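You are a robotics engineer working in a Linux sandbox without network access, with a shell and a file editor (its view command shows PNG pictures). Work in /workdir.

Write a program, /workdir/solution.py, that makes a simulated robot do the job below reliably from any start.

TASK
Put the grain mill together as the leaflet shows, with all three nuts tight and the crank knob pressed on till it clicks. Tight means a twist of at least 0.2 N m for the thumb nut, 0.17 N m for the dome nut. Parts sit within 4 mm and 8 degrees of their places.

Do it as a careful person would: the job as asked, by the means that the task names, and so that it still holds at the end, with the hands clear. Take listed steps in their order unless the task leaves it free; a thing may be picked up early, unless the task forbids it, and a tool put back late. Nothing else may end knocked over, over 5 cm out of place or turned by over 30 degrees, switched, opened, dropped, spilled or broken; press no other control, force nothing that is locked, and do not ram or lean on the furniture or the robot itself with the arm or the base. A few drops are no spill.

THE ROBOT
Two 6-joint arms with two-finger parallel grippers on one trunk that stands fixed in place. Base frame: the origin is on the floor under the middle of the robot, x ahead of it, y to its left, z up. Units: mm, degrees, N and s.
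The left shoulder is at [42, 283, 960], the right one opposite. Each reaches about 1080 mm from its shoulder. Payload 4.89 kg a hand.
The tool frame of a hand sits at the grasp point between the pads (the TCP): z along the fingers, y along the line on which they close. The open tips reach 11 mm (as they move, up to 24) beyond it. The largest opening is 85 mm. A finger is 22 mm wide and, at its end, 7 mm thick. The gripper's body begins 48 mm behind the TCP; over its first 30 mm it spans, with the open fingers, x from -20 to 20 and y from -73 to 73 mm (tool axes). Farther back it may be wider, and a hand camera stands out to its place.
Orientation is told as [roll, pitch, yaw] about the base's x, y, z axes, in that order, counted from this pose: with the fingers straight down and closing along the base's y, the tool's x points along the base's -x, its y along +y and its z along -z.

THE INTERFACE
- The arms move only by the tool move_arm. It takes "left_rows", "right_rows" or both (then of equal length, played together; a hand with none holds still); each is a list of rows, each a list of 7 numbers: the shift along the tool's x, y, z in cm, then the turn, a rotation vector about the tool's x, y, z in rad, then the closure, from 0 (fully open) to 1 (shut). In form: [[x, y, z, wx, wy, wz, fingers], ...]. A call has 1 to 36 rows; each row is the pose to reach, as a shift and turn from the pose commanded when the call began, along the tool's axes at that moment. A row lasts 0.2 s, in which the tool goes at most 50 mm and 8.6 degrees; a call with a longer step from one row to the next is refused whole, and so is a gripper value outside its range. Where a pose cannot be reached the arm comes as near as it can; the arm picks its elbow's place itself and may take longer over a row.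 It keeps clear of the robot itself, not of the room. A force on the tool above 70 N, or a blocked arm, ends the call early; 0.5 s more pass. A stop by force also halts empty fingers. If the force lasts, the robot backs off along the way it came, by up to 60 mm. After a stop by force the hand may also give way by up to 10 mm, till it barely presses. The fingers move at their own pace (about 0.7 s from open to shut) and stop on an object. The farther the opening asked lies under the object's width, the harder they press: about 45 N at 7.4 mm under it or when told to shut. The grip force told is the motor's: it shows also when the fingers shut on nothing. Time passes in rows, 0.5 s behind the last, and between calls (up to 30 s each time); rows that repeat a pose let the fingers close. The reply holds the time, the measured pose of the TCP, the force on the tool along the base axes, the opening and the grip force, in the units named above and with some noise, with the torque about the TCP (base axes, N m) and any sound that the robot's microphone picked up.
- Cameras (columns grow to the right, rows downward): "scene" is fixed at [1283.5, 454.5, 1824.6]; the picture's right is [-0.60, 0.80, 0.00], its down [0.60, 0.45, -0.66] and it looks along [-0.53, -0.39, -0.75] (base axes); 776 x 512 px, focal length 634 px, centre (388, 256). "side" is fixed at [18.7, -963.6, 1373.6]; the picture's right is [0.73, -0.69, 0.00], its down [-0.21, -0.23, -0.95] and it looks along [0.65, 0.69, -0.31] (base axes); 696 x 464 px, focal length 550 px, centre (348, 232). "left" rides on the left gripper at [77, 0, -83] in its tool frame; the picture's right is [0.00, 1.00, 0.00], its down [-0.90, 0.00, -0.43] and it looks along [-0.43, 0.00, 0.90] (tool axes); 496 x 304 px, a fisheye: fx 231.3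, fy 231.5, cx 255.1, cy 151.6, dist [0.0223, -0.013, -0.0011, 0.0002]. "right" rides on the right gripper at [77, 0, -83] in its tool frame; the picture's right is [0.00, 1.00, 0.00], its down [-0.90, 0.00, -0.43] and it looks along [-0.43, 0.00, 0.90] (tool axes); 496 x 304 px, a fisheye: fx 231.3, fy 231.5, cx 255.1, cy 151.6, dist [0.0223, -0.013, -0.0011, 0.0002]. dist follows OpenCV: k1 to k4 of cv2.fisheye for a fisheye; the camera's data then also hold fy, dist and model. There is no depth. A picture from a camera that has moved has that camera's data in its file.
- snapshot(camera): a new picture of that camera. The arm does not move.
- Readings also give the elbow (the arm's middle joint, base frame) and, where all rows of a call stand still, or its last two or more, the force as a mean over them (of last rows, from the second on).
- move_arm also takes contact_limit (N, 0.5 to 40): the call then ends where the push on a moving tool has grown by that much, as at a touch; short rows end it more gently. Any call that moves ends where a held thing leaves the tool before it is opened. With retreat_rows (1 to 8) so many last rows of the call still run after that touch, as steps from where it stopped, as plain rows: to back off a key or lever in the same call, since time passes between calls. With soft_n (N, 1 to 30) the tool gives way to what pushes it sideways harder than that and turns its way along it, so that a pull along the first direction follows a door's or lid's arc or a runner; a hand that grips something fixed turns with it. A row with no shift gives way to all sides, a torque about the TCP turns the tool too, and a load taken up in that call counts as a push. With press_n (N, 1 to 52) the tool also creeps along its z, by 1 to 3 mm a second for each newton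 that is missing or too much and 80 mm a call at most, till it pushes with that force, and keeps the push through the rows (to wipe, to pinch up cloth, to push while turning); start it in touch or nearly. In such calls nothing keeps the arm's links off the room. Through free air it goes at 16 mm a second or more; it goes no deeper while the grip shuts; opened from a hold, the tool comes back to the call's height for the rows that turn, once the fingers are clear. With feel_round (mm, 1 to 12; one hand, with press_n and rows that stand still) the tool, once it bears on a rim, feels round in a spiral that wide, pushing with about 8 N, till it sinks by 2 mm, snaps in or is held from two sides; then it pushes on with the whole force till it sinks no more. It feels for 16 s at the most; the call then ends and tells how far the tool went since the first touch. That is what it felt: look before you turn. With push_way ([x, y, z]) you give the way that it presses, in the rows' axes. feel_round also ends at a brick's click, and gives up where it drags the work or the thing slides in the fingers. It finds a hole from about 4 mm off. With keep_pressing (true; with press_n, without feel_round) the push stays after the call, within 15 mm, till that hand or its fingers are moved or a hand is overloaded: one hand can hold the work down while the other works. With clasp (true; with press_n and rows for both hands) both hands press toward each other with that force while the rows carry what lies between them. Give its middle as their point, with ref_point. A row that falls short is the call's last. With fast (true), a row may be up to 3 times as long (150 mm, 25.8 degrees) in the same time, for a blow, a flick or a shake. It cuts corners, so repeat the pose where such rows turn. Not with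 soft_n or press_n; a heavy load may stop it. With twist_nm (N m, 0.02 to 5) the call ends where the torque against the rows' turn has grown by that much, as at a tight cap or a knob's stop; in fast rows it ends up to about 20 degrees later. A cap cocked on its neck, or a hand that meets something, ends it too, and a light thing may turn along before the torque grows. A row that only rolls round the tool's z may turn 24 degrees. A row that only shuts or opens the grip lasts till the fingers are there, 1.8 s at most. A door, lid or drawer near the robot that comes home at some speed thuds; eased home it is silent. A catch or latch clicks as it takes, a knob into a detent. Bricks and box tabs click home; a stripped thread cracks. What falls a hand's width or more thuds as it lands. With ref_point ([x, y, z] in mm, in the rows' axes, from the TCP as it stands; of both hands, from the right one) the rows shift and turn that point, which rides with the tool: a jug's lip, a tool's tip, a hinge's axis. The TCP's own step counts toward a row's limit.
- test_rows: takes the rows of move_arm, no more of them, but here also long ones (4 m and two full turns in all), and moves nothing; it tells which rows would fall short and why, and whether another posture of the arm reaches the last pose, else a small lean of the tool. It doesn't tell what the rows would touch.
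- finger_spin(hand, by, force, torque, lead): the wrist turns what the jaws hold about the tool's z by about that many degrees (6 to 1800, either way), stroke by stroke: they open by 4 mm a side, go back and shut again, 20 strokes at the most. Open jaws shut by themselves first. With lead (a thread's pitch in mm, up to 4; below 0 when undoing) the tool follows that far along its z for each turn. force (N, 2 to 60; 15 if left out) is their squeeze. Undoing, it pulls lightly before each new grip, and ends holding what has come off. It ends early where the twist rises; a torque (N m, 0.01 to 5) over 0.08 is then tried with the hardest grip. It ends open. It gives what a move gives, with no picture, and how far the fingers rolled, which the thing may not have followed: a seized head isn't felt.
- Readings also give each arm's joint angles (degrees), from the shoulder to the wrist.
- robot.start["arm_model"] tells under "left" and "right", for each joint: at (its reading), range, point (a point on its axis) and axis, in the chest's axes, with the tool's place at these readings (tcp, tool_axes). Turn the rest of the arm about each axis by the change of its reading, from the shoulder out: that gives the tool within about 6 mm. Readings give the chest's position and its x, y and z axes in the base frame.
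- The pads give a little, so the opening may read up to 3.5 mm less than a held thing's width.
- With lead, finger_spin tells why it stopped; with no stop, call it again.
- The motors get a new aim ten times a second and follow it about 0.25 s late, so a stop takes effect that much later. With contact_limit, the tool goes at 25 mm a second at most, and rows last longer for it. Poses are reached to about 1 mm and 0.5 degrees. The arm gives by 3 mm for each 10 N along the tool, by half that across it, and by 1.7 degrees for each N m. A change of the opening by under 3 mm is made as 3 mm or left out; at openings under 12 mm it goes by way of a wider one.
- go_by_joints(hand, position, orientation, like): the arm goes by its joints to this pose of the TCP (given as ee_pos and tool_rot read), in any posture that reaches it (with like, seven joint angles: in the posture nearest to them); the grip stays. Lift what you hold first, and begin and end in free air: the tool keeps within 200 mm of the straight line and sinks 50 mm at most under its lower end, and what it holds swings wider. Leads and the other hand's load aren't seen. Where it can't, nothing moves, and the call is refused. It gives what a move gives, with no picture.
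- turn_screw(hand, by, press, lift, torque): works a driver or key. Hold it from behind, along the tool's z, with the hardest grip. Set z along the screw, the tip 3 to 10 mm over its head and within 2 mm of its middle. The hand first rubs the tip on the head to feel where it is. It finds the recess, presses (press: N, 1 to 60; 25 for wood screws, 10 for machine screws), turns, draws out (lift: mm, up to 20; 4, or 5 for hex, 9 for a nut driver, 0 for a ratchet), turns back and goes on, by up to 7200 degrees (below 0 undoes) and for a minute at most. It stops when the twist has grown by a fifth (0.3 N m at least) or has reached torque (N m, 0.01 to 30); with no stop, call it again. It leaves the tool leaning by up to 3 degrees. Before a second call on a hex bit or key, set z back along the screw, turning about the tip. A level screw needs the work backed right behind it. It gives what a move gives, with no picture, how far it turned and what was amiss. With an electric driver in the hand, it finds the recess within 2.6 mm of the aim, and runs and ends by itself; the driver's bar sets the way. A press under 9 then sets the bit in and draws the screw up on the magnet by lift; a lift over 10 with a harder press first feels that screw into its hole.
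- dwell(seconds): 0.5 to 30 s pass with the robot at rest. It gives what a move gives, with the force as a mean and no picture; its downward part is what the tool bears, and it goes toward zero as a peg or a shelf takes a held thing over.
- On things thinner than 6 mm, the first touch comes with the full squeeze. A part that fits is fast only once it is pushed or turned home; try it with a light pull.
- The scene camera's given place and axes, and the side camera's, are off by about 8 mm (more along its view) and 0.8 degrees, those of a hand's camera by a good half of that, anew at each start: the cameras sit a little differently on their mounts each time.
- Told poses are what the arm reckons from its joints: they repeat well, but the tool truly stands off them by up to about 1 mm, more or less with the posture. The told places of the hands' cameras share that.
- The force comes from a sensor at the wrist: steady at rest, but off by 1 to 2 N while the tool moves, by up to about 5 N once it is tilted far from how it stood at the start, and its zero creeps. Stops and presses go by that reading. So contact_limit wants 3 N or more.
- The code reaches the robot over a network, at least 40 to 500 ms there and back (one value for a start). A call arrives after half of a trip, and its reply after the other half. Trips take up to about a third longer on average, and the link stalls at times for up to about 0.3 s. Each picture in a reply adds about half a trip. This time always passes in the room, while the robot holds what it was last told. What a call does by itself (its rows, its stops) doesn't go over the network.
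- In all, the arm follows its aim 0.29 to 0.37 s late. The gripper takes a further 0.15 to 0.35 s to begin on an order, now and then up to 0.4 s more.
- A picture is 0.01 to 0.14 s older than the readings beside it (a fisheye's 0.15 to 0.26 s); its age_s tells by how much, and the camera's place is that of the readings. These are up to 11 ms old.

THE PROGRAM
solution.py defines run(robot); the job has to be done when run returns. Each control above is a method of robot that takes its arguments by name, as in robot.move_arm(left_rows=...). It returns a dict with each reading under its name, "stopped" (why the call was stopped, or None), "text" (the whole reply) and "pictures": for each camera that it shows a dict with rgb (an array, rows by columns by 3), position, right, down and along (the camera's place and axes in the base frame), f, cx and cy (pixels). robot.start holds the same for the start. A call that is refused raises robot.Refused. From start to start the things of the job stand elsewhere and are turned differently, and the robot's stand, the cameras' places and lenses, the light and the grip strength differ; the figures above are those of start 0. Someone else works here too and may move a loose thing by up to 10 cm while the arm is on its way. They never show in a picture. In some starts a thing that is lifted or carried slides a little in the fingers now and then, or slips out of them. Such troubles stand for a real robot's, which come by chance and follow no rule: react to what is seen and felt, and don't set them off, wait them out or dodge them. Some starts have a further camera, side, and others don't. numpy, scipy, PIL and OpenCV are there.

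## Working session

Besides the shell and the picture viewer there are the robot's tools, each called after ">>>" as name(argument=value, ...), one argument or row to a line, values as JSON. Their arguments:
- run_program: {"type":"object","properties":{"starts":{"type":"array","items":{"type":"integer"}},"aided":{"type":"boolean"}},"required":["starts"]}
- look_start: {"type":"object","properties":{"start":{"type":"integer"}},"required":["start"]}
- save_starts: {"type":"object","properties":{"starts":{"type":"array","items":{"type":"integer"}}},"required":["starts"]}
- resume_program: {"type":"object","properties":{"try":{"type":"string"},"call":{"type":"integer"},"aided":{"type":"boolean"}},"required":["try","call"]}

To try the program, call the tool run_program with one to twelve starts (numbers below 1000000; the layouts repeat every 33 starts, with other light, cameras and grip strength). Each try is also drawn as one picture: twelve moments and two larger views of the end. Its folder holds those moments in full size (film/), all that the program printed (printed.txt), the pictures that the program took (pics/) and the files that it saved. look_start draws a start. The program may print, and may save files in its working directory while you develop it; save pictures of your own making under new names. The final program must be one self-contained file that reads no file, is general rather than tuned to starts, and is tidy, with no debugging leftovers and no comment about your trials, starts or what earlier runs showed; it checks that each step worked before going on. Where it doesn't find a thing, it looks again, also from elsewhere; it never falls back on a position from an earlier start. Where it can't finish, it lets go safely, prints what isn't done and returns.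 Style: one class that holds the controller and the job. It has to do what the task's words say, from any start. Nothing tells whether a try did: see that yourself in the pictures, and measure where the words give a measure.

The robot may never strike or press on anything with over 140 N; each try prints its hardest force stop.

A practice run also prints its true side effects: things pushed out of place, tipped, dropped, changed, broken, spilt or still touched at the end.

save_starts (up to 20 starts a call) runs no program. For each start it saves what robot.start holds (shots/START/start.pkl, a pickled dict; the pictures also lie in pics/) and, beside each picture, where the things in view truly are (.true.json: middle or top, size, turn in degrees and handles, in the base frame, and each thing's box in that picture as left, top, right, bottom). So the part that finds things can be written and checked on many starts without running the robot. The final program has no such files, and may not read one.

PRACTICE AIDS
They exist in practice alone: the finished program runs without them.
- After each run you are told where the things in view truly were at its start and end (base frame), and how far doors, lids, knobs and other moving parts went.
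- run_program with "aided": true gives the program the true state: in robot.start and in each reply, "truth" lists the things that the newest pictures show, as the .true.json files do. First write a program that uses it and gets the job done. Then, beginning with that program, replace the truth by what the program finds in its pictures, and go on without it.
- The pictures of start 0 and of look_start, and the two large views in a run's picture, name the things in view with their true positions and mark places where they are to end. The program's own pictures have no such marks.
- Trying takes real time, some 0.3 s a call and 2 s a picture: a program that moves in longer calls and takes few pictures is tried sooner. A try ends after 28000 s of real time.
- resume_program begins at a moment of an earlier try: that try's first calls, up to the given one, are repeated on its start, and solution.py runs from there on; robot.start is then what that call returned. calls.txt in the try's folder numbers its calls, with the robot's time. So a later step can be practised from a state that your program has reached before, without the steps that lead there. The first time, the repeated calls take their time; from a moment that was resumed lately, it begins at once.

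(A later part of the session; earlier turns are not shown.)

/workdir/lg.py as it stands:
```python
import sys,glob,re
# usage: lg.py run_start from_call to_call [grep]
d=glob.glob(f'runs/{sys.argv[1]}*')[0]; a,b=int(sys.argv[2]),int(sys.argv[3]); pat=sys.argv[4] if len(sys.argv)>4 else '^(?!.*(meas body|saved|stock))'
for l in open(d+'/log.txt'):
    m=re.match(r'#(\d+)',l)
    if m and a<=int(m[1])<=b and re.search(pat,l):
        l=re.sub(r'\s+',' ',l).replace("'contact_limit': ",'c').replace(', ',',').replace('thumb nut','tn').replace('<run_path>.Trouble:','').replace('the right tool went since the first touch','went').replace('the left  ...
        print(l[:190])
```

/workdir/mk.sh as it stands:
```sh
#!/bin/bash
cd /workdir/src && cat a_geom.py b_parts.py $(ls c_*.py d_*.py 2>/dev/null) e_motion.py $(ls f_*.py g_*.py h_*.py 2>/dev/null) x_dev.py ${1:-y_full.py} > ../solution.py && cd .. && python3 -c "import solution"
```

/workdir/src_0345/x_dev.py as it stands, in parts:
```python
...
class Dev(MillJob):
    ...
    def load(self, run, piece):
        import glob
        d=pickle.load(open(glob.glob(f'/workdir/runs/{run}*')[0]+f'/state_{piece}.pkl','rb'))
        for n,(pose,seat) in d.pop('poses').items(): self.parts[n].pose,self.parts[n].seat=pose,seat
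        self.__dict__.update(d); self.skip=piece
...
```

>>> run_program(
  starts=[330,332,333,340,355,359,338,341,344,346,351,352],
  aided=true,
)

```text
start 330: the program ran to its end; ended at 1920 s after 650 calls; force stops 0; side effects: none; picture: runs/040_start330/film.png
truly, at the start (base frame, mm): mill body middle [737.0, -28.0, 1013.0], turned 1.0 degrees; bed stone middle [659.0, 486.0, 933.0], turned 51.0 degrees; mill spring middle [843.0, -343.0, 933.0], turned 118.0 degrees; runner stone middle [657.0, 344.0, 934.0], turned -176.0 degrees; mill spindle middle [810.0, 255.0, 1011.0], turned -90.0 degrees; feed cone middle [825.0, -290.0, 934.0], turned -90.0 degrees; stone casing middle [792.0, 355.0, 948.0], turned -90.0 degrees; grain hopper middle [792.0, 485.0, 951.0], turned -90.0 degrees; mill bridge middle [750.0, -163.0, 938.0], turned 0.0 degrees; bronze bushing middle [736.0, -334.0, 932.0], turned 94.0 degrees; nylon collar middle [762.0, -261.0, 933.0], turned 162.0 degrees; mill crank middle [740.0, -220.0, 948.0], turned 0.0 degrees; flour tray middle [751.0, 150.0, 946.0], turned -90.0 degrees; thumb nut middle [655.0, -266.0, 930.0], turned 89.0 degrees; thumb nut middle [673.0, -333.0, 930.0], turned 11.0 degrees; dome nut middle [775.0, -340.0, 933.0], turned -90.0 degrees
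truly, at the end (base frame, mm): mill body middle [683.0, -14.0, 1013.0], turned -89.0 degrees; bed stone middle [683.0, -14.0, 1000.0], turned -2.0 degrees; mill spring middle [682.0, -14.0, 1000.0], turned 155.0 degrees; runner stone middle [683.0, -14.0, 1021.0], turned 173.0 degrees; mill spindle middle [683.0, -14.0, 1061.0], turned -93.0 degrees; feed cone middle [683.0, -14.0, 1043.0], turned 11.0 degrees; stone casing middle [683.0, -15.0, 1015.0], turned -127.0 degrees; grain hopper middle [682.0, -15.0, 1061.0], turned -134.0 degrees; mill bridge middle [683.0, -15.0, 1095.0], turned 91.0 degrees; bronze bushing middle [682.0, -14.0, 1100.0], turned 106.0 degrees; nylon collar middle [682.0, -14.0, 1120.0], turned 174.0 degrees; mill crank middle [683.0, -60.0, 1145.0], turned -89.0 degrees; flour tray middle [656.0, -16.0, 948.0], turned -89.0 degrees; thumb nut middle [682.0, 48.0, 1107.0], turned 86.0 degrees; thumb nut middle [684.0, -76.0, 1107.0], turned 0.0 degrees; dome nut middle [682.0, -15.0, 1149.0], turned -109.0 degrees
forced drop
forced drop
The mill is put together.

start 332: the program ran to its end; ended at 1732 s after 646 calls; force stops 0; side effects: none; picture: runs/040_start332/film.png
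truly, at the start (base frame, mm): mill body middle [677.0, 61.0, 1013.0], turned 86.0 degrees; bed stone middle [572.0, 586.0, 933.0], turned 44.0 degrees; mill spring middle [773.0, -144.0, 927.0], turned -91.0 degrees; runner stone middle [749.0, 236.0, 934.0], turned -103.0 degrees; mill spindle middle [736.0, 363.0, 1011.0], turned -90.0 degrees; feed cone middle [725.0, -190.0, 934.0], turned -90.0 degrees; stone casing middle [639.0, 415.0, 948.0], turned -81.0 degrees; grain hopper middle [716.0, 593.0, 951.0], turned -90.0 degrees; mill bridge middle [650.0, -63.0, 938.0], turned 0.0 degrees; bronze bushing middle [675.0, -231.0, 932.0], turned -137.0 degrees; nylon collar middle [625.0, -240.0, 933.0], turned -90.0 degrees; mill crank middle [640.0, -120.0, 948.0], turned 0.0 degrees; flour tray middle [619.0, 255.0, 946.0], turned 12.0 degrees; thumb nut middle [540.0, -168.0, 924.0], turned 48.0 degrees; thumb nut middle [575.0, -242.0, 930.0], turned -90.0 degrees; dome nut middle [748.0, -247.0, 933.0], turned -59.0 degrees
truly, at the end (base frame, mm): mill body middle [665.0, 81.0, 1013.0], turned -90.0 degrees; bed stone middle [664.0, 81.0, 1000.0], turned 0.0 degrees; runner stone middle [665.0, 81.0, 1021.0], turned 175.0 degrees; mill spindle middle [664.0, 80.0, 1062.0], turned 177.0 degrees; feed cone middle [665.0, 81.0, 1043.0], turned -37.0 degrees; stone casing middle [665.0, 81.0, 1015.0], turned -110.0 degrees; grain hopper middle [664.0, 81.0, 1061.0], turned -138.0 degrees; mill bridge middle [665.0, 81.0, 1095.0], turned 90.0 degrees; bronze bushing middle [664.0, 80.0, 1100.0], turned -164.0 degrees; nylon collar middle [664.0, 80.0, 1120.0], turned -67.0 degrees; mill crank middle [664.0, 34.0, 1145.0], turned -89.0 degrees; flour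 tray middle [638.0, 82.0, 948.0], turned -90.0 degrees; thumb nut middle [664.0, 143.0, 1107.0], turned -12.0 degrees; thumb nut middle [665.0, 19.0, 1107.0], turned -87.0 degrees; dome nut middle [664.0, 79.0, 1149.0], turned -139.0 degrees; crank knob middle [665.0, -11.0, 1161.0], turned -162.0 degrees
forced drop
forced drop
The mill is put together.

start 333: the program ran to its end; ended at 2073 s after 722 calls; force stops 0; side effects: none; picture: runs/040_start333/film.png
truly, at the start (base frame, mm): mill body middle [662.0, 91.0, 1013.0], turned -90.0 degrees; bed stone middle [573.0, 642.0, 933.0], turned -65.0 degrees; mill spring middle [776.0, -212.0, 927.0], turned -81.0 degrees; runner stone middle [555.0, 411.0, 934.0], turned -95.0 degrees; mill spindle middle [710.0, 377.0, 1011.0], turned -90.0 degrees; feed cone middle [759.0, -172.0, 931.0], turned -45.0 degrees; stone casing middle [730.0, 480.0, 948.0], turned 95.0 degrees; grain hopper middle [693.0, 607.0, 951.0], turned -90.0 degrees; mill bridge middle [640.0, -51.0, 938.0], turned 4.0 degrees; bronze bushing middle [624.0, -179.0, 932.0], turned -86.0 degrees; nylon collar middle [628.0, -229.0, 933.0], turned -86.0 degrees; mill crank middle [634.0, -109.0, 948.0], turned 4.0 degrees; flour tray middle [618.0, 263.0, 946.0], turned 79.0 degrees; thumb nut middle [574.0, -186.0, 930.0], turned 81.0 degrees; thumb nut middle [565.0, -234.0, 930.0], turned -31.0 degrees; dome nut middle [678.0, -226.0, 933.0], turned -86.0 degrees
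truly, at the end (base frame, mm): mill body middle [666.0, 91.0, 1013.0], turned -90.0 degrees; bed stone middle [666.0, 92.0, 1000.0], turned -130.0 degrees; mill spring middle [665.0, 92.0, 1000.0], turned 5.0 degrees; runner stone middle [666.0, 91.0, 1021.0], turned 88.0 degrees; mill spindle middle [667.0, 91.0, 1062.0], turned 86.0 degrees; feed cone middle [666.0, 91.0, 1043.0], turned -146.0 degrees; stone casing middle [666.0, 91.0, 1015.0], turned 54.0 degrees; grain hopper middle [667.0, 90.0, 1061.0], turned -135.0 degrees; mill bridge middle [666.0, 91.0, 1095.0], turned 89.0 degrees; bronze bushing middle [666.0, 90.0, 1100.0], turned -76.0 degrees; nylon collar middle [666.0, 90.0, 1120.0], turned -11.0 degrees; mill crank middle [666.0, 44.0, 1145.0], turned -91.0 degrees; flour tray middle [640.0, 92.0, 948.0], turned -90.0 degrees; thumb nut middle [666.0, 29.0, 1107.0], turned 69.0 degrees; thumb nut middle [666.0, 153.0, 1107.0], turned -46.0 degrees; dome nut middle [667.0, 89.0, 1149.0], turned 99.0 degrees
forced drop
forced drop
the second thumb nut slipped out of the fingers
the knob is not in its seat
The mill is put together.

start 340: the program ran to its end; ended at 1565 s after 616 calls; force stops 0; side effects: none; picture: runs/040_start340/film.png
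truly, at the start (base frame, mm): mill body middle [728.0, -34.0, 1013.0], turned -90.0 degrees; bed stone middle [637.0, 412.0, 933.0], turned -37.0 degrees; mill spring middle [775.0, -340.0, 933.0], turned -90.0 degrees; runner stone middle [646.0, 301.0, 934.0], turned -94.0 degrees; mill spindle middle [760.0, 247.0, 1011.0], turned -94.0 degrees; feed cone middle [793.0, -251.0, 934.0], turned 156.0 degrees; stone casing middle [768.0, 341.0, 948.0], turned 166.0 degrees; grain hopper middle [760.0, 477.0, 951.0], turned -94.0 degrees; mill bridge middle [700.0, -163.0, 938.0], turned 0.0 degrees; bronze bushing middle [810.0, -177.0, 925.0], turned -94.0 degrees; nylon collar middle [732.0, -262.0, 933.0], turned -54.0 degrees; mill crank middle [690.0, -220.0, 948.0], turned 0.0 degrees; flour tray middle [693.0, 147.0, 946.0], turned -94.0 degrees; thumb nut middle [625.0, -285.0, 930.0], turned -90.0 degrees; thumb nut middle [606.0, -330.0, 930.0], turned -169.0 degrees; dome nut middle [725.0, -340.0, 933.0], turned -90.0 degrees
truly, at the end (base frame, mm): mill body middle [684.0, -21.0, 1013.0], turned -90.0 degrees; bed stone middle [685.0, -22.0, 1000.0], turned -81.0 degrees; mill spring middle [684.0, -22.0, 1000.0], turned -124.0 degrees; runner stone middle [684.0, -21.0, 1021.0], turned 81.0 degrees; mill spindle middle [684.0, -22.0, 1062.0], turned 84.0 degrees; feed cone middle [683.0, -22.0, 1043.0], turned 28.0 degrees; stone casing middle [684.0, -22.0, 1015.0], turned 143.0 degrees; grain hopper middle [685.0, -23.0, 1061.0], turned -139.0 degrees; mill bridge middle [684.0, -22.0, 1095.0], turned 89.0 degrees; bronze bushing middle [683.0, -22.0, 1100.0], turned 15.0 degrees; nylon collar middle [683.0, -22.0, 1120.0], turned -17.0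 degrees; mill crank middle [682.0, -68.0, 1145.0], turned -92.0 degrees; flour tray middle [657.0, -23.0, 948.0], turned -90.0 degrees; thumb nut middle [684.0, 41.0, 1107.0], turned -85.0 degrees; thumb nut middle [684.0, -83.0, 1107.0], turned 172.0 degrees; dome nut middle [683.0, -23.0, 1149.0], turned 88.0 degrees
forced drop
forced drop
The mill is put together.

start 355: the program ran to its end; ended at 1611 s after 653 calls; force stops 0; side effects: none; picture: runs/040_start355/film.png
truly, at the start (base frame, mm): mill body middle [673.0, -24.0, 1013.0], turned -93.0 degrees; bed stone middle [636.0, 492.0, 933.0], turned -92.0 degrees; mill spring middle [779.0, -335.0, 933.0], turned -91.0 degrees; runner stone middle [615.0, 267.0, 934.0], turned -153.0 degrees; mill spindle middle [760.0, 255.0, 1011.0], turned -90.0 degrees; feed cone middle [779.0, -285.0, 934.0], turned -91.0 degrees; stone casing middle [781.0, 349.0, 948.0], turned -83.0 degrees; grain hopper middle [767.0, 479.0, 951.0], turned -171.0 degrees; mill bridge middle [706.0, -157.0, 938.0], turned -1.0 degrees; bronze bushing middle [735.0, -245.0, 932.0], turned 128.0 degrees; nylon collar middle [663.0, -290.0, 933.0], turned -79.0 degrees; mill crank middle [638.0, -218.0, 944.0], turned -174.0 degrees; flour tray middle [718.0, 138.0, 946.0], turned 100.0 degrees; thumb nut middle [597.0, -291.0, 927.0], turned 75.0 degrees; thumb nut middle [629.0, -335.0, 930.0], turned -91.0 degrees; dome nut middle [733.0, -306.0, 933.0], turned -142.0 degrees
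truly, at the end (base frame, mm): mill body middle [673.0, -26.0, 1013.0], turned -93.0 degrees; bed stone middle [672.0, -26.0, 1000.0], turned -136.0 degrees; mill spring middle [671.0, -26.0, 1000.0], turned -111.0 degrees; runner stone middle [673.0, -25.0, 1021.0], turned -12.0 degrees; mill spindle middle [673.0, -26.0, 1061.0], turned 83.0 degrees; feed cone middle [673.0, -25.0, 1043.0], turned 163.0 degrees; stone casing middle [672.0, -26.0, 1015.0], turned -114.0 degrees; grain hopper middle [671.0, -26.0, 1061.0], turned 155.0 degrees; mill bridge middle [673.0, -26.0, 1095.0], turned -93.0 degrees; bronze bushing middle [672.0, -26.0, 1100.0], turned 162.0 degrees; nylon collar middle [672.0, -26.0, 1120.0], turned -56.0 degrees; mill crank middle [670.0, -71.0, 1145.0], turned -93.0 degrees; flour tray middle [646.0, -25.0, 948.0], turned -93.0 degrees; thumb nut middle [669.0, -87.0, 1107.0], turned -4.0 degrees; thumb nut middle [676.0, 36.0, 1107.0], turned -86.0 degrees; dome nut middle [672.0, -26.0, 1149.0], turned -9.0 degrees
forced drop
forced drop
The mill is put together.

start 359: the program ran to its end; ended at 1554 s after 647 calls; force stops 0; side effects: none; picture: runs/040_start359/film.png
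truly, at the start (base frame, mm): mill body middle [659.0, -83.0, 1013.0], turned -81.0 degrees; bed stone middle [545.0, 423.0, 933.0], turned 110.0 degrees; mill spring middle [730.0, -293.0, 933.0], turned 13.0 degrees; runner stone middle [583.0, 265.0, 934.0], turned -91.0 degrees; mill spindle middle [700.0, 218.0, 1011.0], turned -91.0 degrees; feed cone middle [725.0, -340.0, 934.0], turned -90.0 degrees; stone casing middle [684.0, 318.0, 948.0], turned -91.0 degrees; grain hopper middle [704.0, 465.0, 951.0], turned -74.0 degrees; mill bridge middle [650.0, -213.0, 938.0], turned 0.0 degrees; bronze bushing middle [542.0, -292.0, 925.0], turned 33.0 degrees; nylon collar middle [717.0, -387.0, 933.0], turned 11.0 degrees; mill crank middle [640.0, -270.0, 948.0], turned 0.0 degrees; flour tray middle [666.0, 98.0, 946.0], turned -97.0 degrees; thumb nut middle [603.0, -315.0, 930.0], turned 130.0 degrees; thumb nut middle [547.0, -441.0, 928.0], turned 171.0 degrees; dome nut middle [667.0, -385.0, 933.0], turned 69.0 degrees
truly, at the end (base frame, mm): mill body middle [657.0, -71.0, 1013.0], turned -90.0 degrees; bed stone middle [658.0, -72.0, 1000.0], turned 58.0 degrees; mill spring middle [657.0, -72.0, 1000.0], turned -17.0 degrees; runner stone middle [657.0, -71.0, 1021.0], turned 171.0 degrees; mill spindle middle [657.0, -72.0, 1061.0], turned 176.0 degrees; feed cone middle [657.0, -71.0, 1043.0], turned -34.0 degrees; stone casing middle [657.0, -72.0, 1015.0], turned -109.0 degrees; grain hopper middle [658.0, -73.0, 1061.0], turned -124.0 degrees; mill bridge middle [657.0, -72.0, 1095.0], turned -90.0 degrees; bronze bushing middle [657.0, -72.0, 1100.0], turned 45.0 degrees; nylon collar middle [657.0, -72.0, 1120.0], turned 45.0 degrees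; mill crank middle [656.0, -117.0, 1145.0], turned -91.0 degrees; flour tray middle [631.0, -72.0, 948.0], turned -90.0 degrees; thumb nut middle [658.0, -133.0, 1107.0], turned 114.0 degrees; thumb nut middle [657.0, -9.0, 1107.0], turned -134.0 degrees; dome nut middle [657.0, -72.0, 1149.0], turned -14.0 degrees
forced drop
forced drop
The mill is put together.

start 338: the program ran to its end; ended at 1604 s after 685 calls; force stops 0; side effects: none; picture: runs/040_start338/film.png
truly, at the start (base frame, mm): mill body middle [725.0, 23.0, 1013.0], turned -85.0 degrees; bed stone middle [723.0, 489.0, 933.0], turned -90.0 degrees; mill spring middle [837.0, -193.0, 933.0], turned -29.0 degrees; runner stone middle [687.0, 347.0, 934.0], turned 150.0 degrees; mill spindle middle [842.0, 325.0, 1011.0], turned -90.0 degrees; feed cone middle [847.0, -295.0, 934.0], turned 170.0 degrees; stone casing middle [823.0, 425.0, 948.0], turned -90.0 degrees; grain hopper middle [755.0, 593.0, 951.0], turned 93.0 degrees; mill bridge middle [750.0, -113.0, 938.0], turned 0.0 degrees; bronze bushing middle [725.0, -240.0, 932.0], turned -90.0 degrees; nylon collar middle [639.0, -110.0, 928.0], turned -124.0 degrees; mill crank middle [740.0, -170.0, 948.0], turned 0.0 degrees; flour tray middle [797.0, 202.0, 946.0], turned 104.0 degrees; thumb nut middle [653.0, -157.0, 930.0], turned 27.0 degrees; thumb nut middle [675.0, -292.0, 930.0], turned -90.0 degrees; dome nut middle [775.0, -290.0, 933.0], turned -90.0 degrees
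truly, at the end (base frame, mm): mill body middle [694.0, 34.0, 1013.0], turned -89.0 degrees; bed stone middle [693.0, 34.0, 1000.0], turned -138.0 degrees; mill spring middle [693.0, 35.0, 1000.0], turned -26.0 degrees; runner stone middle [694.0, 34.0, 1021.0], turned -6.0 degrees; mill spindle middle [694.0, 33.0, 1062.0], turned 88.0 degrees; feed cone middle [694.0, 34.0, 1043.0], turned 86.0 degrees; stone casing middle [694.0, 33.0, 1015.0], turned -128.0 degrees; grain hopper middle [694.0, 33.0, 1061.0], turned 52.0 degrees; mill bridge middle [694.0, 33.0, 1095.0], turned 91.0 degrees; bronze bushing middle [694.0, 33.0, 1100.0], turned -44.0 degrees; nylon collar middle [693.0, 32.0, 1120.0], turned -98.0 degrees; mill crank middle [696.0, -13.0, 1145.0], turned -88.0 degrees; flour tray middle [668.0, 34.0, 948.0], turned -89.0 degrees; thumb nut middle [695.0, -28.0, 1107.0], turned -36.0 degrees; thumb nut middle [693.0, 96.0, 1107.0], turned -79.0 degrees; dome nut middle [694.0, 32.0, 1149.0], turned 131.0 degrees
forced drop
forced drop
The mill is put together.

start 341: the program ran to its end; ended at 1145 s after 430 calls; force stops 0; side effects: none; picture: runs/040_start341/film.png
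truly, at the start (base frame, mm): mill body middle [709.0, -85.0, 1013.0], turned -95.0 degrees; bed stone middle [606.0, 420.0, 933.0], turned 93.0 degrees; mill spring middle [775.0, -390.0, 933.0], turned -90.0 degrees; runner stone middle [628.0, 263.0, 934.0], turned 53.0 degrees; mill spindle middle [767.0, 205.0, 1011.0], turned -89.0 degrees; feed cone middle [810.0, -218.0, 931.0], turned 163.0 degrees; stone casing middle [767.0, 324.0, 948.0], turned 120.0 degrees; grain hopper middle [751.0, 481.0, 951.0], turned -97.0 degrees; mill bridge middle [700.0, -213.0, 938.0], turned 0.0 degrees; bronze bushing middle [675.0, -340.0, 932.0], turned -90.0 degrees; nylon collar middle [675.0, -390.0, 933.0], turned -90.0 degrees; mill crank middle [585.0, -205.0, 933.0], turned 89.0 degrees; flour tray middle [699.0, 97.0, 946.0], turned 110.0 degrees; thumb nut middle [590.0, -359.0, 926.0], turned -60.0 degrees; thumb nut middle [606.0, -409.0, 930.0], turned 88.0 degrees; dome nut middle [775.0, -286.0, 933.0], turned 154.0 degrees
truly, at the end (base frame, mm): mill body middle [720.0, -79.0, 1013.0], turned -90.0 degrees; bed stone middle [721.0, -80.0, 1000.0], turned 47.0 degrees; mill spring middle [720.0, -80.0, 1000.0], turned -61.0 degrees; runner stone middle [720.0, -80.0, 1021.0], turned 0.0 degrees; mill spindle middle [802.0, 11.0, 920.0], turned 95.0 degrees; feed cone middle [810.0, -218.0, 931.0], turned 163.0 degrees; stone casing middle [767.0, 324.0, 948.0], turned 120.0 degrees; grain hopper middle [751.0, 481.0, 951.0], turned -97.0 degrees; mill bridge middle [700.0, -213.0, 938.0], turned 0.0 degrees; bronze bushing middle [675.0, -340.0, 932.0], turned -90.0 degrees; nylon collar middle [675.0, -390.0, 933.0], turned -90.0 degrees;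 mill crank middle [585.0, -205.0, 933.0], turned 89.0 degrees; flour tray middle [694.0, 96.0, 946.0], turned 107.0 degrees; thumb nut middle [590.0, -359.0, 926.0], turned -60.0 degrees; thumb nut middle [606.0, -409.0, 930.0], turned 88.0 degrees; dome nut middle [775.0, -286.0, 933.0], turned 154.0 degrees
forced drop
there is no room to grip the spindle
there is no room to grip the spindle
there is no room to grip the spindle
there is no room to grip the spindle
there is no room to grip the spindle
Not done: fit the spindle; fit the feed cone; fit the casing; fit the hopper; fit the bridge; run the first thumb nut down; tighten the second thumb nut; tighten the first thumb nut; fit the bushing; fit the collar; fit the crank; tighten the dome nut; press the knob on; set the crank; slide the tray in; check the crank

start 344: the program ran to its end; ended at 1937 s after 769 calls; force stops 1, the hardest at 70 N; side effects: mill knob on the floor; picture: runs/040_start344/film.png
truly, at the start (base frame, mm): mill body middle [671.0, 31.0, 1013.0], turned -87.0 degrees; bed stone middle [592.0, 470.0, 933.0], turned -90.0 degrees; mill spring middle [703.0, -292.0, 933.0], turned -22.0 degrees; runner stone middle [579.0, 384.0, 934.0], turned -5.0 degrees; mill spindle middle [710.0, 305.0, 1011.0], turned -90.0 degrees; feed cone middle [725.0, -240.0, 934.0], turned -90.0 degrees; stone casing middle [735.0, 415.0, 948.0], turned 90.0 degrees; grain hopper middle [645.0, 575.0, 951.0], turned 176.0 degrees; mill bridge middle [650.0, -113.0, 938.0], turned 0.0 degrees; bronze bushing middle [625.0, -240.0, 932.0], turned -90.0 degrees; nylon collar middle [625.0, -290.0, 933.0], turned -90.0 degrees; mill crank middle [536.0, -185.0, 933.0],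 turned 90.0 degrees; flour tray middle [607.0, 250.0, 946.0], turned 176.0 degrees; thumb nut middle [757.0, -97.0, 926.0], turned 24.0 degrees; thumb nut middle [759.0, -283.0, 924.0], turned -11.0 degrees; dome nut middle [744.0, -183.0, 933.0], turned 40.0 degrees
truly, at the end (base frame, mm): mill body middle [671.0, 32.0, 1013.0], turned -87.0 degrees; bed stone middle [672.0, 32.0, 1000.0], turned -125.0 degrees; mill spring middle [673.0, 31.0, 1000.0], turned -16.0 degrees; runner stone middle [672.0, 32.0, 1021.0], turned 83.0 degrees; mill spindle middle [672.0, 31.0, 1061.0], turned -10.0 degrees; feed cone middle [671.0, 32.0, 1043.0], turned 177.0 degrees; stone casing middle [671.0, 31.0, 1015.0], turned 68.0 degrees; grain hopper middle [670.0, 31.0, 1061.0], turned 130.0 degrees; mill bridge middle [672.0, 32.0, 1095.0], turned -87.0 degrees; bronze bushing middle [672.0, 31.0, 1100.0], turned -72.0 degrees; nylon collar middle [672.0, 31.0, 1120.0], turned -61.0 degrees; mill crank middle [667.0, -14.0, 1145.0], turned -96.0 degrees; flour tray middle [607.0, 250.0, 946.0], turned 176.0 degrees; thumb nut middle [675.0, -30.0, 1107.0], turned -20.0 degrees; thumb nut middle [667.0, 94.0, 1107.0], turned 0.0 degrees; dome nut middle [672.0, 31.0, 1149.0], turned 121.0 degrees
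forced drop
forced drop
the knob was not found
the knob was not found
the knob was not found
the knob was not found
the knob was not found
Not done: press the knob on; set the crank; slide the tray in; check the crank

start 346: the program ran to its end; ended at 1507 s after 620 calls; force stops 0; side effects: none; picture: runs/040_start346/film.png
truly, at the start (base frame, mm): mill body middle [705.0, -26.0, 1013.0], turned -96.0 degrees; bed stone middle [613.0, 314.0, 932.0], turned -148.0 degrees; mill spring middle [724.0, -278.0, 933.0], turned 85.0 degrees; runner stone middle [647.0, 528.0, 934.0], turned 84.0 degrees; mill spindle middle [779.0, 260.0, 1011.0], turned -88.0 degrees; feed cone middle [808.0, -228.0, 931.0], turned -117.0 degrees; stone casing middle [750.0, 380.0, 948.0], turned 91.0 degrees; grain hopper middle [802.0, 552.0, 948.0], turned 95.0 degrees; mill bridge middle [700.0, -163.0, 938.0], turned 0.0 degrees; bronze bushing middle [675.0, -290.0, 932.0], turned -90.0 degrees; nylon collar middle [774.0, -283.0, 933.0], turned -75.0 degrees; mill crank middle [690.0, -220.0, 948.0], turned 0.0 degrees; flour tray middle [723.0, 153.0, 946.0], turned -88.0 degrees; thumb nut middle [590.0, -244.0, 924.0], turned -165.0 degrees; thumb nut middle [625.0, -342.0, 930.0], turned -90.0 degrees; dome nut middle [615.0, -295.0, 933.0], turned 50.0 degrees
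truly, at the end (base frame, mm): mill body middle [707.0, -27.0, 1013.0], turned -97.0 degrees; bed stone middle [707.0, -26.0, 1000.0], turned -176.0 degrees; mill spring middle [707.0, -26.0, 1000.0], turned 51.0 degrees; runner stone middle [707.0, -26.0, 1021.0], turned -106.0 degrees; mill spindle middle [707.0, -27.0, 1061.0], turned 78.0 degrees; feed cone middle [707.0, -26.0, 1043.0], turned 120.0 degrees; stone casing middle [707.0, -26.0, 1015.0], turned 57.0 degrees; grain hopper middle [707.0, -25.0, 1061.0], turned 56.0 degrees; mill bridge middle [707.0, -27.0, 1095.0], turned 83.0 degrees; bronze bushing middle [707.0, -27.0, 1100.0], turned -82.0 degrees; nylon collar middle [707.0, -27.0, 1120.0], turned 31.0 degrees; mill crank middle [700.0, -72.0, 1145.0], turned -98.0 degrees; flour tray middle [680.0, -24.0, 948.0], turned -97.0 degrees; thumb nut middle [715.0, 35.0, 1107.0], turned -141.0 degrees; thumb nut middle [699.0, -88.0, 1107.0], turned -113.0 degrees; dome nut middle [707.0, -27.0, 1149.0], turned -127.0 degrees
forced drop
forced drop
The mill is put together.

start 351: the program ran to its end; ended at 1751 s after 693 calls; force stops 0; side effects: none; picture: runs/040_start351/film.png
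truly, at the start (base frame, mm): mill body middle [673.0, -62.0, 1013.0], turned -89.0 degrees; bed stone middle [792.0, 499.0, 931.0], turned 126.0 degrees; mill spring middle [775.0, -390.0, 933.0], turned -90.0 degrees; runner stone middle [609.0, 215.0, 934.0], turned 104.0 degrees; mill spindle middle [760.0, 205.0, 1011.0], turned -90.0 degrees; feed cone middle [808.0, -291.0, 931.0], turned 16.0 degrees; stone casing middle [778.0, 353.0, 948.0], turned -100.0 degrees; grain hopper middle [663.0, 497.0, 951.0], turned -6.0 degrees; mill bridge middle [700.0, -213.0, 938.0], turned 0.0 degrees; bronze bushing middle [675.0, -340.0, 932.0], turned -90.0 degrees; nylon collar middle [824.0, -217.0, 925.0], turned 93.0 degrees; mill crank middle [708.0, -272.0, 948.0], turned 6.0 degrees; flour tray middle [701.0, 100.0, 946.0], turned -90.0 degrees; thumb nut middle [621.0, -381.0, 930.0], turned 125.0 degrees; thumb nut middle [594.0, -183.0, 924.0], turned -176.0 degrees; dome nut middle [615.0, -275.0, 933.0], turned 72.0 degrees
truly, at the end (base frame, mm): mill body middle [709.0, -59.0, 1013.0], turned -90.0 degrees; bed stone middle [709.0, -59.0, 1000.0], turned 45.0 degrees; mill spring middle [709.0, -59.0, 1000.0], turned -87.0 degrees; runner stone middle [709.0, -59.0, 1021.0], turned -10.0 degrees; mill spindle middle [709.0, -60.0, 1062.0], turned 175.0 degrees; feed cone middle [709.0, -59.0, 1043.0], turned -55.0 degrees; stone casing middle [709.0, -60.0, 1015.0], turned -133.0 degrees; grain hopper middle [710.0, -61.0, 1061.0], turned -50.0 degrees; mill bridge middle [709.0, -59.0, 1095.0], turned 89.0 degrees; bronze bushing middle [708.0, -60.0, 1100.0], turned -46.0 degrees; nylon collar middle [708.0, -60.0, 1120.0], turned -115.0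 degrees; mill crank middle [708.0, -106.0, 1145.0], turned -91.0 degrees; flour tray middle [682.0, -59.0, 948.0], turned -90.0 degrees; thumb nut middle [708.0, -121.0, 1107.0], turned 111.0 degrees; thumb nut middle [709.0, 3.0, 1107.0], turned 156.0 degrees; dome nut middle [709.0, -61.0, 1149.0], turned -65.0 degrees
forced drop
forced drop
The mill is put together.

start 352: the program ran to its end; ended at 1927 s after 680 calls; force stops 0; side effects: none; picture: runs/040_start352/film.png
truly, at the start (base frame, mm): mill body middle [618.0, 54.0, 1013.0], turned -92.0 degrees; bed stone middle [548.0, 580.0, 932.0], turned 139.0 degrees; mill spring middle [725.0, -240.0, 933.0], turned -90.0 degrees; runner stone middle [596.0, 427.0, 934.0], turned 27.0 degrees; mill spindle middle [706.0, 343.0, 1011.0], turned -92.0 degrees; feed cone middle [759.0, -195.0, 931.0], turned 105.0 degrees; stone casing middle [729.0, 423.0, 948.0], turned -97.0 degrees; grain hopper middle [695.0, 574.0, 951.0], turned -92.0 degrees; mill bridge middle [650.0, -63.0, 938.0], turned 0.0 degrees; bronze bushing middle [540.0, -88.0, 925.0], turned 118.0 degrees; nylon collar middle [632.0, -211.0, 933.0], turned -1.0 degrees; mill crank middle [640.0, -120.0, 948.0], turned 0.0 degrees; flour tray middle [675.0, 232.0, 946.0], turned -81.0 degrees; thumb nut middle [558.0, -190.0, 930.0], turned -79.0 degrees; thumb nut middle [575.0, -242.0, 930.0], turned -90.0 degrees; dome nut middle [675.0, -240.0, 933.0], turned -90.0 degrees
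truly, at the end (base frame, mm): mill body middle [613.0, 77.0, 1013.0], turned -90.0 degrees; bed stone middle [613.0, 77.0, 1000.0], turned 96.0 degrees; mill spring middle [612.0, 76.0, 1000.0], turned -27.0 degrees; runner stone middle [613.0, 77.0, 1021.0], turned -8.0 degrees; mill spindle middle [613.0, 77.0, 1062.0], turned -94.0 degrees; feed cone middle [613.0, 77.0, 1043.0], turned 137.0 degrees; stone casing middle [613.0, 77.0, 1015.0], turned -127.0 degrees; grain hopper middle [614.0, 76.0, 1061.0], turned -144.0 degrees; mill bridge middle [614.0, 77.0, 1095.0], turned -90.0 degrees; bronze bushing middle [613.0, 76.0, 1100.0], turned 105.0 degrees; nylon collar middle [613.0, 76.0, 1120.0], turned 31.0 degrees; mill crank middle [612.0, 30.0, 1145.0], turned -90.0 degrees; flour tray middle [587.0, 76.0, 948.0], turned -90.0 degrees; thumb nut middle [613.0, 139.0, 1107.0], turned -75.0 degrees; thumb nut middle [613.0, 15.0, 1107.0], turned -109.0 degrees; dome nut middle [613.0, 75.0, 1149.0], turned -122.0 degrees
the grip on the knob missed
forced drop
forced drop
The mill is put together.
```

```bash
cd /workdir && ./mk.sh && for s in 330 332 333 340 355 359 338 341 344 346 351 352; do echo "---- $s"; python lg.py 040_start$s 0 2000 'DROP|!!!!|SLID|HUNT|NOT THERE|REFUSED|False|plan_move|NONE' | grep -v "forced drop\|NoneType" | cut -c1-140 | head -24; done
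```

```text
---- 330
#181 t543 gauge SLID [3.4,-4.6,6.0] [6.0,1.1,-3.4] 0.42 err [0.3,1.0,0.2] tilt 7/7 yaw 15/-91 
#182 t548 DROP hopper row 0 from [792.0,485.0,923.0] lost at [784.0,448.0,1004.0] 
#191 t568 HUNT hopper 0 err [-0.2,-0.2,-0.2] tilt 0/0 yaw -0/-91 
#201 t593 gauge SLID [3.3,-4.4,5.7] [5.4,1.2,-3.0] 0.50 err [-0.1,0.1,-1.2] tilt 7/6 yaw 14/-92 
#244 t725 == 11 mount_thumb_nut first tn False cpu 96 rss 214 
#428 t1257 gauge SLID [0.1,0.1,2.1] [-0.1,0.2,-0.1] 0.54 err [-0.6,-0.3,-0.7] tilt 0/1 yaw -115/-114 
#510 t1507 plan plan_step NONE 
#516 t1524 plan plan_move right -8.1 cost 5.3 play 14 tilt 7 drop 0 
#532 t1569 DROP knob row 1 from [688.0,-421.0,925.0] lost at [682.0,-372.0,1021.0] 
#541 t1589 HUNT knob 0 
#545 t1600 plan plan_step NONE 
#555 t1632 plan plan_move right -15.3 cost 1.5 play 14 tilt 23 drop 0 
---- 332
#158 t441 DROP feed cone row 2 from [725.0,-190.0,923.0] lost at [720.0,-171.0,1002.0] 
#167 t459 HUNT feed cone 0 err [0.4,0.1,0.3] tilt 0/0 yaw -0/-79 
#198 t544 gauge SLID [1.5,0.2,2.5] [0.6,0.5,-0.4] 0.45 err [1.0,0.8,-1.3] tilt 1/0 yaw 2/-79 
#223 t609 gauge SLID [1.0,-1.4,1.8] [0.4,-0.0,-0.2] 0.50 err [0.1,-0.2,-1.1] tilt 2/1 yaw -29/-138 
#260 t702 == 11 mount_thumb_nut first tn False cpu 89 rss 216 
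#533 t1436 DROP knob row 4 from [675.0,-185.0,923.0] lost at [669.0,-141.0,1184.0] 
#542 t1454 HUNT knob 0 
#593 t1578 plan plan_step NONE 
#599 t1598 plan plan_move left -0.3 cost 0.0 play 20 tilt 1 drop 0 err [-2.8,0.0,1.5] tilt 1/0 yaw 12/12 
---- 333
#55 t188 plan plan_step NONE 
#65 t229 plan plan_move right -30.5 cost 8.8 play 7 tilt 2 drop 15.5 err [0.5,1.1,-0.1] tilt 88/90 yaw -4/-81 
#167 t520 DROP casing row 1 from [731.0,481.0,923.0] lost at [725.0,447.0,1019.0] 
#176 t538 HUNT casing 0 err [0.6,-0.2,-0.2] tilt 0/0 yaw -0/97 
#208 t624 gauge SLID [2.3,-3.0,4.0] [5.2,0.7,-3.0] 0.38 err [-0.3,0.3,-0.2] tilt 6/5 yaw 12/-93 
#237 t705 DROP bridge row 1 from [639.0,-50.0,934.0] lost at [639.0,-49.0,1067.0] 
#254 t745 HUNT bridge 0 err [-0.6,1.3,0.2] tilt 0/0 yaw 4/4 
#273 t797 == 11 mount_thumb_nut first tn False cpu 113 rss 210 
#334 t989 !!!! CLEAR  the second tn slipped out of the fingers 
#343 t1009 HUNT second tn 0 err [0.2,1.3,0.6] tilt 0/0 yaw 0/-31 
#361 t1057 caught False 3.9 of 5.0 dF [-2.9,-2.1,-0.1] 
#523 t1487 confirm dome nut False 4 0.06 err [-51.1,-11.8,1.0] tilt 0/0 yaw -0/-92 
#531 t1506 HUNT dome nut 0 err [0.2,1.8,0.6] tilt 0/0 yaw -0/-92 
#629 t1798 !!!! CLEAR  the knob is not in its seat 
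#638 t1823 HUNT knob 0 
#642 t1832 plan plan_step NONE 
#655 t1871 gauge SLID [2.7,-0.0,0.4] [0.1,14.1,0.0] 0.34 
#693 t1975 gauge SLID [-0.9,0.2,1.7] [-2.2,0.3,-0.4] 0.44 err [0.9,1.9,-0.4] tilt 2/0 yaw 78/79 
---- 340
#59 t166 gauge SLID [-0.2,-0.0,1.9] [-0.1,0.1,-0.0] 0.58 err [0.4,-0.3,-0.5] tilt 1/1 yaw -45/-81 
#98 t268 DROP runner stone row 4 from [646.0,300.0,924.0] lost at [661.0,174.0,1141.0] 
#107 t286 HUNT runner stone 0 err [0.0,-1.0,-0.1] tilt 1/180 yaw -27/-116 
#200 t509 gauge SLID [0.8,-1.3,1.7] [0.1,0.3,-0.0] 0.42 err [0.1,-1.0,-0.1] tilt 1/0 yaw 14/-95 
#238 t604 == 11 mount_thumb_nut first tn False cpu 96 rss 212 
#431 t1084 DROP crank row 4 from [645.0,-221.0,934.0] lost at [644.0,-210.0,1111.0] 
#440 t1101 HUNT crank 0 err [-1.0,-0.6,0.1] tilt 22/21 yaw 114/113 
---- 355
#60 t180 DROP spring row 0 from [778.0,-335.0,924.0] lost at [767.0,-302.0,1020.0] 
#69 t199 HUNT spring 0 err [-0.8,-0.3,1.0] tilt 0/0 yaw 0/-104 
#163 t426 gauge SLID [2.0,-2.9,3.3] [3.3,-1.5,-2.0] 0.31 err [4.2,0.1,0.2] tilt 4/4 yaw 6/-77 
#188 t488 gauge SLID [6.2,-3.0,5.1] [4.3,4.4,-2.3] 0.38 err [1.0,0.1,-1.2] tilt 6/6 yaw -33/155 
#228 t585 == 11 mount_thumb_nut first tn False cpu 101 rss 224 
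#530 t1310 DROP knob row 3 from [805.0,-214.0,934.0] lost at [784.0,-182.0,1111.0] 
#539 t1329 HUNT knob 0 
#551 t1352 HUNT knob 1 
#555 t1361 plan plan_step NONE 
#561 t1378 plan plan_move right -8.0 cost 6.5 play 14 tilt 7 drop 0 
#627 t1535 gauge SLID [-1.0,0.3,1.7] [-1.9,0.4,-0.5] 0.49 err [-1.9,1.2,-1.5] tilt 2/1 yaw 100/100 
#630 t1546 gauge SLID [-1.4,0.0,2.7] [0.0,0.3,-0.1] 0.43 err [-1.4,-1.6,-0.6] tilt 0/2 yaw -84/-84 
---- 359
#159 t397 gauge SLID [2.5,-1.4,4.3] [2.0,-0.8,-1.2] 0.35 err [4.5,-0.9,-3.2] tilt 3/2 yaw -5/-86 
#181 t450 gauge SLID [1.0,-1.6,2.1] [1.4,0.5,-0.8] 0.38 err [-1.3,0.8,-0.5] tilt 2/1 yaw 5/-74 
#219 t541 == 11 mount_thumb_nut first tn False cpu 76 rss 228 
#287 t716 caught False 3.6 of 5.0 dF [-3.7,-3.9,-1.1] 
#442 t1064 DROP crank row 1 from [595.0,-270.0,933.0] lost at [600.0,-250.0,1093.0] 
#451 t1080 HUNT crank 0 err [-0.6,1.0,-0.4] tilt 0/0 yaw -3/-3 
#549 t1323 DROP knob row 0 from [675.0,-335.0,923.0] lost at [669.0,-306.0,1055.0] 
#558 t1339 HUNT knob 0 
---- 338
#77 t194 DROP spring row 3 from [837.0,-194.0,923.0] lost at [792.0,-121.0,1124.0] 
#86 t213 HUNT spring 0 err [0.2,-0.5,-0.2] tilt 0/0 yaw -1/-28 
#117 t286 DROP runner stone row 1 from [686.0,347.0,923.0] lost at [688.0,305.0,1068.0] 
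#126 t301 HUNT runner stone 0 err [-0.2,-0.5,-0.3] tilt 0/0 yaw -34/143 
#262 t620 == 11 mount_thumb_nut first tn False cpu 87 rss 215 
#636 t1476 plan plan_step NONE 
#642 t1494 plan plan_move left -0.1 cost 0.0 play 20 tilt 1 drop 0 err [0.7,-1.7,0.3] tilt 1/0 yaw 104/104 
---- 341
#95 t236 NOT THERE 
#99 t245 confirm runner stone False 2 0.05 err [-68.4,36.8,0.5] tilt 0/0 yaw -38/54 
#107 t260 HUNT runner stone 0 err [0.4,-0.1,-0.5] tilt 0/0 yaw -34/54 
#136 t331 DROP spindle row 4 from [766.0,204.0,923.0] lost at [756.0,143.0,1122.0] 
#145 t349 HUNT spindle 0 err [-0.8,-0.9,-0.0] tilt 91/90 yaw 3/95 
#153 t372 plan plan_step NONE 
#161 t393 plan plan_step NONE 
#169 t413 plan plan_step NONE 
#177 t434 plan plan_step NONE 
#185 t454 plan plan_step NONE 
#193 t475 plan plan_step NONE 
#201 t496 plan plan_step NONE 
#201 t496 !!!! CLEAR  there is no room to grip the spindle 
#210 t521 plan plan_step NONE 
#218 t542 plan plan_step NONE 
#226 t563 plan plan_step NONE 
#234 t584 plan plan_step NONE 
#242 t605 plan plan_step NONE 
#250 t625 plan plan_step NONE 
#258 t646 plan plan_step NONE 
#258 t646 !!!! CLEAR  there is no room to grip the spindle 
#267 t671 plan plan_step NONE 
#275 t692 plan plan_step NONE 
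#283 t712 plan plan_step NONE 
---- 344
#144 t386 gauge SLID [1.5,0.0,2.4] [0.2,-0.4,-0.1] 0.39 err [3.0,0.1,-2.1] tilt 1/0 yaw 1/93 
#145 t389 DROP casing row 3 from [735.0,416.0,924.0] lost at [731.0,391.0,1056.0] 
#154 t406 HUNT casing 0 err [-0.8,0.6,-0.4] tilt 0/0 yaw -0/97 
#164 t426 gauge SLID [3.7,0.1,1.0] [0.0,2.2,-0.0] 0.36 err [0.2,-0.1,-2.3] tilt 2/0 yaw 7/99 
#224 t581 == 11 mount_thumb_nut first tn False cpu 83 rss 222 
#528 t1348 DROP knob row 4 from [675.0,-235.0,923.0] lost at [671.0,-197.0,1159.0] 
#537 t1368 HUNT knob 0 
#549 t1391 HUNT knob 1 
#576 t1447 HUNT knob 2 
#576 t1447 !!!! CLEAR  the knob was not found 
#585 t1484 HUNT knob 0 
#597 t1507 HUNT knob 1 
#624 t1563 HUNT knob 2 
#624 t1563 !!!! CLEAR  the knob was not found 
#633 t1602 HUNT knob 0 
#645 t1625 HUNT knob 1 
#672 t1680 HUNT knob 2 
#672 t1680 !!!! CLEAR  the knob was not found 
#681 t1717 HUNT knob 0 
#693 t1741 HUNT knob 1 
#720 t1797 HUNT knob 2 
#720 t1797 !!!! CLEAR  the knob was not found 
#729 t1835 HUNT knob 0 
#741 t1858 HUNT knob 1 
---- 346
#144 t364 gauge SLID [6.3,-1.4,5.3] [3.4,3.8,-1.9] 0.29 err [2.5,0.6,-2.9] tilt 5/5 yaw 1/95 
#204 t512 == 11 mount_thumb_nut first tn False cpu 83 rss 230 
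#376 t930 DROP collar row 2 from [775.0,-283.0,924.0] lost at [763.0,-239.0,1107.0] 
#385 t947 HUNT collar 0 err [1.2,0.4,-0.1] tilt 0/0 yaw 0/23 
#433 t1052 DROP dome nut row 0 from [616.0,-295.0,924.0] lost at [626.0,-264.0,1049.0] 
#442 t1068 HUNT dome nut 0 err [1.7,0.2,0.0] tilt 0/0 yaw 0/52 
#524 t1273 plan plan_step NONE 
#530 t1289 plan plan_move right -9.3 cost 3.0 play 14 tilt 8 drop 0 
---- 351
#56 t157 DROP bed stone row 4 from [792.0,497.0,921.0] lost at [773.0,365.0,1109.0] 
#65 t174 HUNT bed stone 0 err [-0.6,0.1,-0.4] tilt 90/90 yaw 3/146 
#73 t190 confirm bed stone False 4 0.26 err [-0.6,0.1,-0.4] tilt 90/90 yaw 3/146 
#85 t214 HUNT bed stone 1 err [0.0,0.0,0.5] tilt 90/90 yaw 2/146 
#93 t233 confirm bed stone False 4 0.27 err [0.0,0.0,0.5] tilt 90/90 yaw 2/146 
#120 t293 HUNT bed stone 2 err [0.1,-0.4,0.3] tilt 89/90 yaw 2/146 
#129 t345 plan plan_step NONE 
#135 t358 plan plan_move left -2.6 cost 2.0 play 14 tilt 30 drop 2.5 err [0.3,0.1,0.3] tilt 0/0 yaw -0/-99 
#268 t690 gauge SLID [4.7,-1.4,2.8] [3.3,3.5,-1.9] 0.42 err [1.5,1.1,-1.8] tilt 5/5 yaw 2/-101 
#291 t745 DROP hopper row 3 from [663.0,492.0,923.0] lost at [676.0,352.0,1051.0] 
#300 t761 HUNT hopper 0 err [-0.1,-0.1,0.1] tilt 0/0 yaw -0/-18 
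#349 t876 == 11 mount_thumb_nut first tn False cpu 163 rss 272 
---- 352
#133 t379 plan plan_step NONE 
#139 t401 plan plan_move right -7.5 cost 1.0 play 14 tilt 15 drop 0 err [-0.2,-0.2,0.6] tilt 0/0 yaw 1/-90 
#149 t431 plan plan_step NONE 
#153 t444 plan plan_step NONE 
#159 t458 plan plan_move right -33.8 cost 6.5 play 7 tilt 11 drop 0 
#160 t463 !!!! CLEAR  the grip on the knob missed 
#165 t478 plan plan_step NONE 
#169 t489 plan plan_step NONE 
#181 t528 DROP feed cone row 0 from [754.0,-196.0,921.0] lost at [754.0,-195.0,1032.0] 
#190 t552 HUNT feed cone 0 err [0.2,-0.2,0.1] tilt 0/0 yaw 0/49 
#282 t814 == 11 mount_thumb_nut first tn False cpu 94 rss 238 
#473 t1348 DROP crank row 4 from [595.0,-120.0,933.0] lost at [595.0,-88.0,1148.0] 
#482 t1369 HUNT crank 0 err [-0.3,-0.5,-0.5] tilt 0/0 yaw -28/-28 
#582 t1658 plan plan_step NONE 
#588 t1674 plan plan_move right -9.4 cost 3.0 play 14 tilt 16 drop 0 
```

```bash
cd /workdir && export OMP_NUM_THREADS=1 && python - <<'E'
import pickle
T=pickle.load(open('runs/040_start344/trace.pkl','rb'))
for c,ctl,a,s in T:
    if s['stopped'] and 'as much as' not in s['stopped'] and 'torque' not in s['stopped']: print(c,s['stopped'][:200],s['left_force'],s['right_force'])
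E
python lg.py 040_start333 596 680 | cut -c1-170
```

```text
319 stopped in row 6 (left hand): the force on the tool passed its limit at 70 N (the readings are from after the stop); the commanded pose is now the measured one [1.0, -2.0, 4.0] [0.1, -1.1, -0.2]
381 stopped in row 3 (right hand): the held thing left the tool; the commanded pose is now the measured one [0.2, 0.6, -0.4] [0.1, -0.4, 0.0]
#596 t1703 spin crank -7.3 err [-1.1,0.5,0.0] tilt 0/0 yaw -98/-97 
#600 t1714 meas dome nut 2 0.60 [0.5,1.4,0.7] [0.1,-0.3,-0.0] err [0.2,-0.3,0.2] tilt 0/0 yaw -90/96 
#600 t1714 == 18 mount_knob cpu 152 rss 214 
#605 t1729 confirm knob True 2 0.33 
#607 t1733 plan plan_step right -1.5 cost 1.0 play 14 tilt 1 drop 0 
#608 t1737 r {c8} [260.5,8.7,61.0] F [0.3,0.7,0.3] Mz 0.0 op 43.7 0.1 q 86 
#612 t1745 gauge [-0.0,-0.0,-0.0] [-0.4,-0.1,-0.1] 0.15 
#612 t1745 spin crank -7.3 err [-2.9,1.3,0.0] tilt 0/0 yaw -97/-97 
#612 t1745 meas crank focus 1 0.48 [-0.5,1.7,0.0] [0.0,0.0,0.0] err [-1.1,1.5,0.0] tilt 0/0 yaw -97/-97 
#614 t1749 gauge [-0.0,0.0,-0.0] [-0.3,0.0,-0.1] 0.14 
#614 t1749 spin crank -7.4 err [-2.9,1.5,0.0] tilt 0/0 yaw -98/-97 
#614 t1749 meas crank focus 2 0.47 [-0.3,1.8,0.0] [0.0,0.0,0.0] err [-1.1,1.5,0.0] tilt 0/0 yaw -98/-97 
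#615 t1752 r {c5} [90.2,-10.0,248.8] F [0.5,-0.6,1.0] Mz 0.0 op 29.1 40.4 q 102 STOP 5 (right) 
#616 t1756 r {'press_n': 4.3} [90.3,-10.0,248.6] F [-0.2,-2.6,4.9] Mz 0.01 op 29.1 39.7 q 102 
#617 t1761 r {'press_n': 4.3} [90.9,-9.1,248.3] F [0.3,-1.8,4.1] Mz -0.01 op 29.1 40.0 q 102 
#618 t1768 r {'press_n': 4.3} [90.6,-9.4,249.1] F [0.1,-2.6,4.9] Mz -0.01 op 29.1 39.8 q 102 
#619 t1776 r {'press_n': 4.3} [90.7,-9.5,226.3] F [0.0,-2.8,5.0] Mz -0.03 op 29.1 39.6 q 102 
#620 t1778 r {c5} [89.8,-9.6,226.0] F [0.5,0.9,2.1] Mz -0.01 op 29.1 39.8 q 102 STOP 5 (right) 
#622 t1783 r {} [127.7,-11.8,310.7] F [0.4,-0.1,0.8] Mz 0.01 op 38.1 0.1 q 106 heard: thud,thud 
#625 t1788 meas knob 2 0.18 [-3.3,-1.1,1.3] [1.7,4.8,0.0] 
#629 t1798 meas knob 4 0.14 [-3.0,0.9,1.2] [3.7,4.1,0.0] 
#629 t1798 meas knob 4 0.15 [-1.9,0.9,4.4] [1.2,3.6,-0.0] 
#629 t1798 meas knob 4 0.14 [-1.5,1.3,9.4] [1.8,2.7,-0.0] 
#629 t1798 meas knob 4 0.13 [-3.1,0.5,12.9] [2.3,4.5,0.0] 
#629 t1798 meas knob 4 0.14 [-2.9,-0.5,20.3] [-0.4,2.9,0.0] 
#629 t1798 !!!! CLEAR  the knob is not in its seat 
#638 t1823 HUNT knob 0 
#642 t1832 confirm knob True 2 0.39 
#642 t1832 plan plan_step NONE 
#646 t1844 confirm knob True 2 0.45 
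#648 t1851 plan plan_step left -17.0 cost 3.8 play 7 tilt 49 drop 0 
#649 t1855 l {c8} [109.7,-40.7,28.7] F [-2.0,2.7,4.0] Mz -0.24 op 37.2 0.0 q 74 
#653 t1866 gauge [-0.0,-0.1,-0.0] [-0.3,0.1,-0.2] 0.25 
#653 t1866 spin crank -1.0 err [-2.9,1.3,0.0] tilt 0/1 yaw -91/-91 
#653 t1866 meas crank focus 1 0.17 [-0.1,-1.1,0.0] [-0.0,0.0,-0.0] err [-4.0,1.5,0.0] tilt 0/1 yaw -91/-91 
#655 t1871 gauge SLID [2.7,-0.0,0.4] [0.1,14.1,0.0] 0.34 
#655 t1871 spin crank -1.4 err [-0.3,0.9,0.0] tilt 0/1 yaw -91/-91 
#655 t1871 meas crank focus 2 0.56 [1.0,0.9,-0.0] [-0.0,0.0,0.0] err [0.5,-0.2,-0.0] tilt 0/1 yaw -91/-91 
#657 t1877 gauge [-0.0,-0.0,-0.1] [-0.5,-0.2,-0.2] 0.33 
#657 t1877 spin crank -1.2 err [-0.3,0.6,0.0] tilt 0/1 yaw -91/-91 
#657 t1877 meas crank focus 3 0.54 [0.9,0.8,-0.0] [0.0,0.0,0.0] err [0.5,-0.3,-0.0] tilt 0/1 yaw -91/-91 
#658 t1881 l {c5} [91.2,-1.3,246.5] F [-0.2,-0.2,-2.4] Mz 0.04 op 29.7 39.8 q 90 STOP 7 (left) 
#659 t1885 l {'press_n': 1.0} [91.2,-1.0,246.5] F [-0.1,-0.7,0.5] Mz 0.04 op 29.7 39.4 q 90 
#660 t1890 l {'press_n': 1.0} [90.8,-1.1,230.2] F [0.3,-0.4,-2.7] Mz 0.02 op 29.7 39.7 q 90 
#661 t1893 l {c5} [91.2,-1.5,225.1] F [0.0,-0.1,-1.0] Mz 0.03 op 29.7 39.9 q 90 STOP 9 (left) 
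#666 t1903 meas knob 2 0.40 [-1.3,-1.6,-1.1] [-0.0,-1.3,0.0] 
#669 t1913 meas knob 1 0.44 [0.7,0.6,0.0] [-0.0,-0.0,-0.0] 
#672 t1920 r {c4} [92.7,-0.2,294.1] F [-0.2,0.4,1.0] Mz -0.01 op 0.0 22.0 q 0 STOP 12 (right) 
#673 t1923 r {'press_n': 28.7} [93.8,-1.0,291.9] F [0.0,-3.0,28.2] Mz -0.02 op 0.0 22.3 q 0 heard: snap 
#674 t1925 == 19 set_crank cpu 166 rss 215 
#678 t1933 spin crank -2.2 err [-2.7,3.8,0.0] tilt 0/1 yaw -92/-91 
#678 t1933 == 20 mount_tray cpu 170 rss 215 
```

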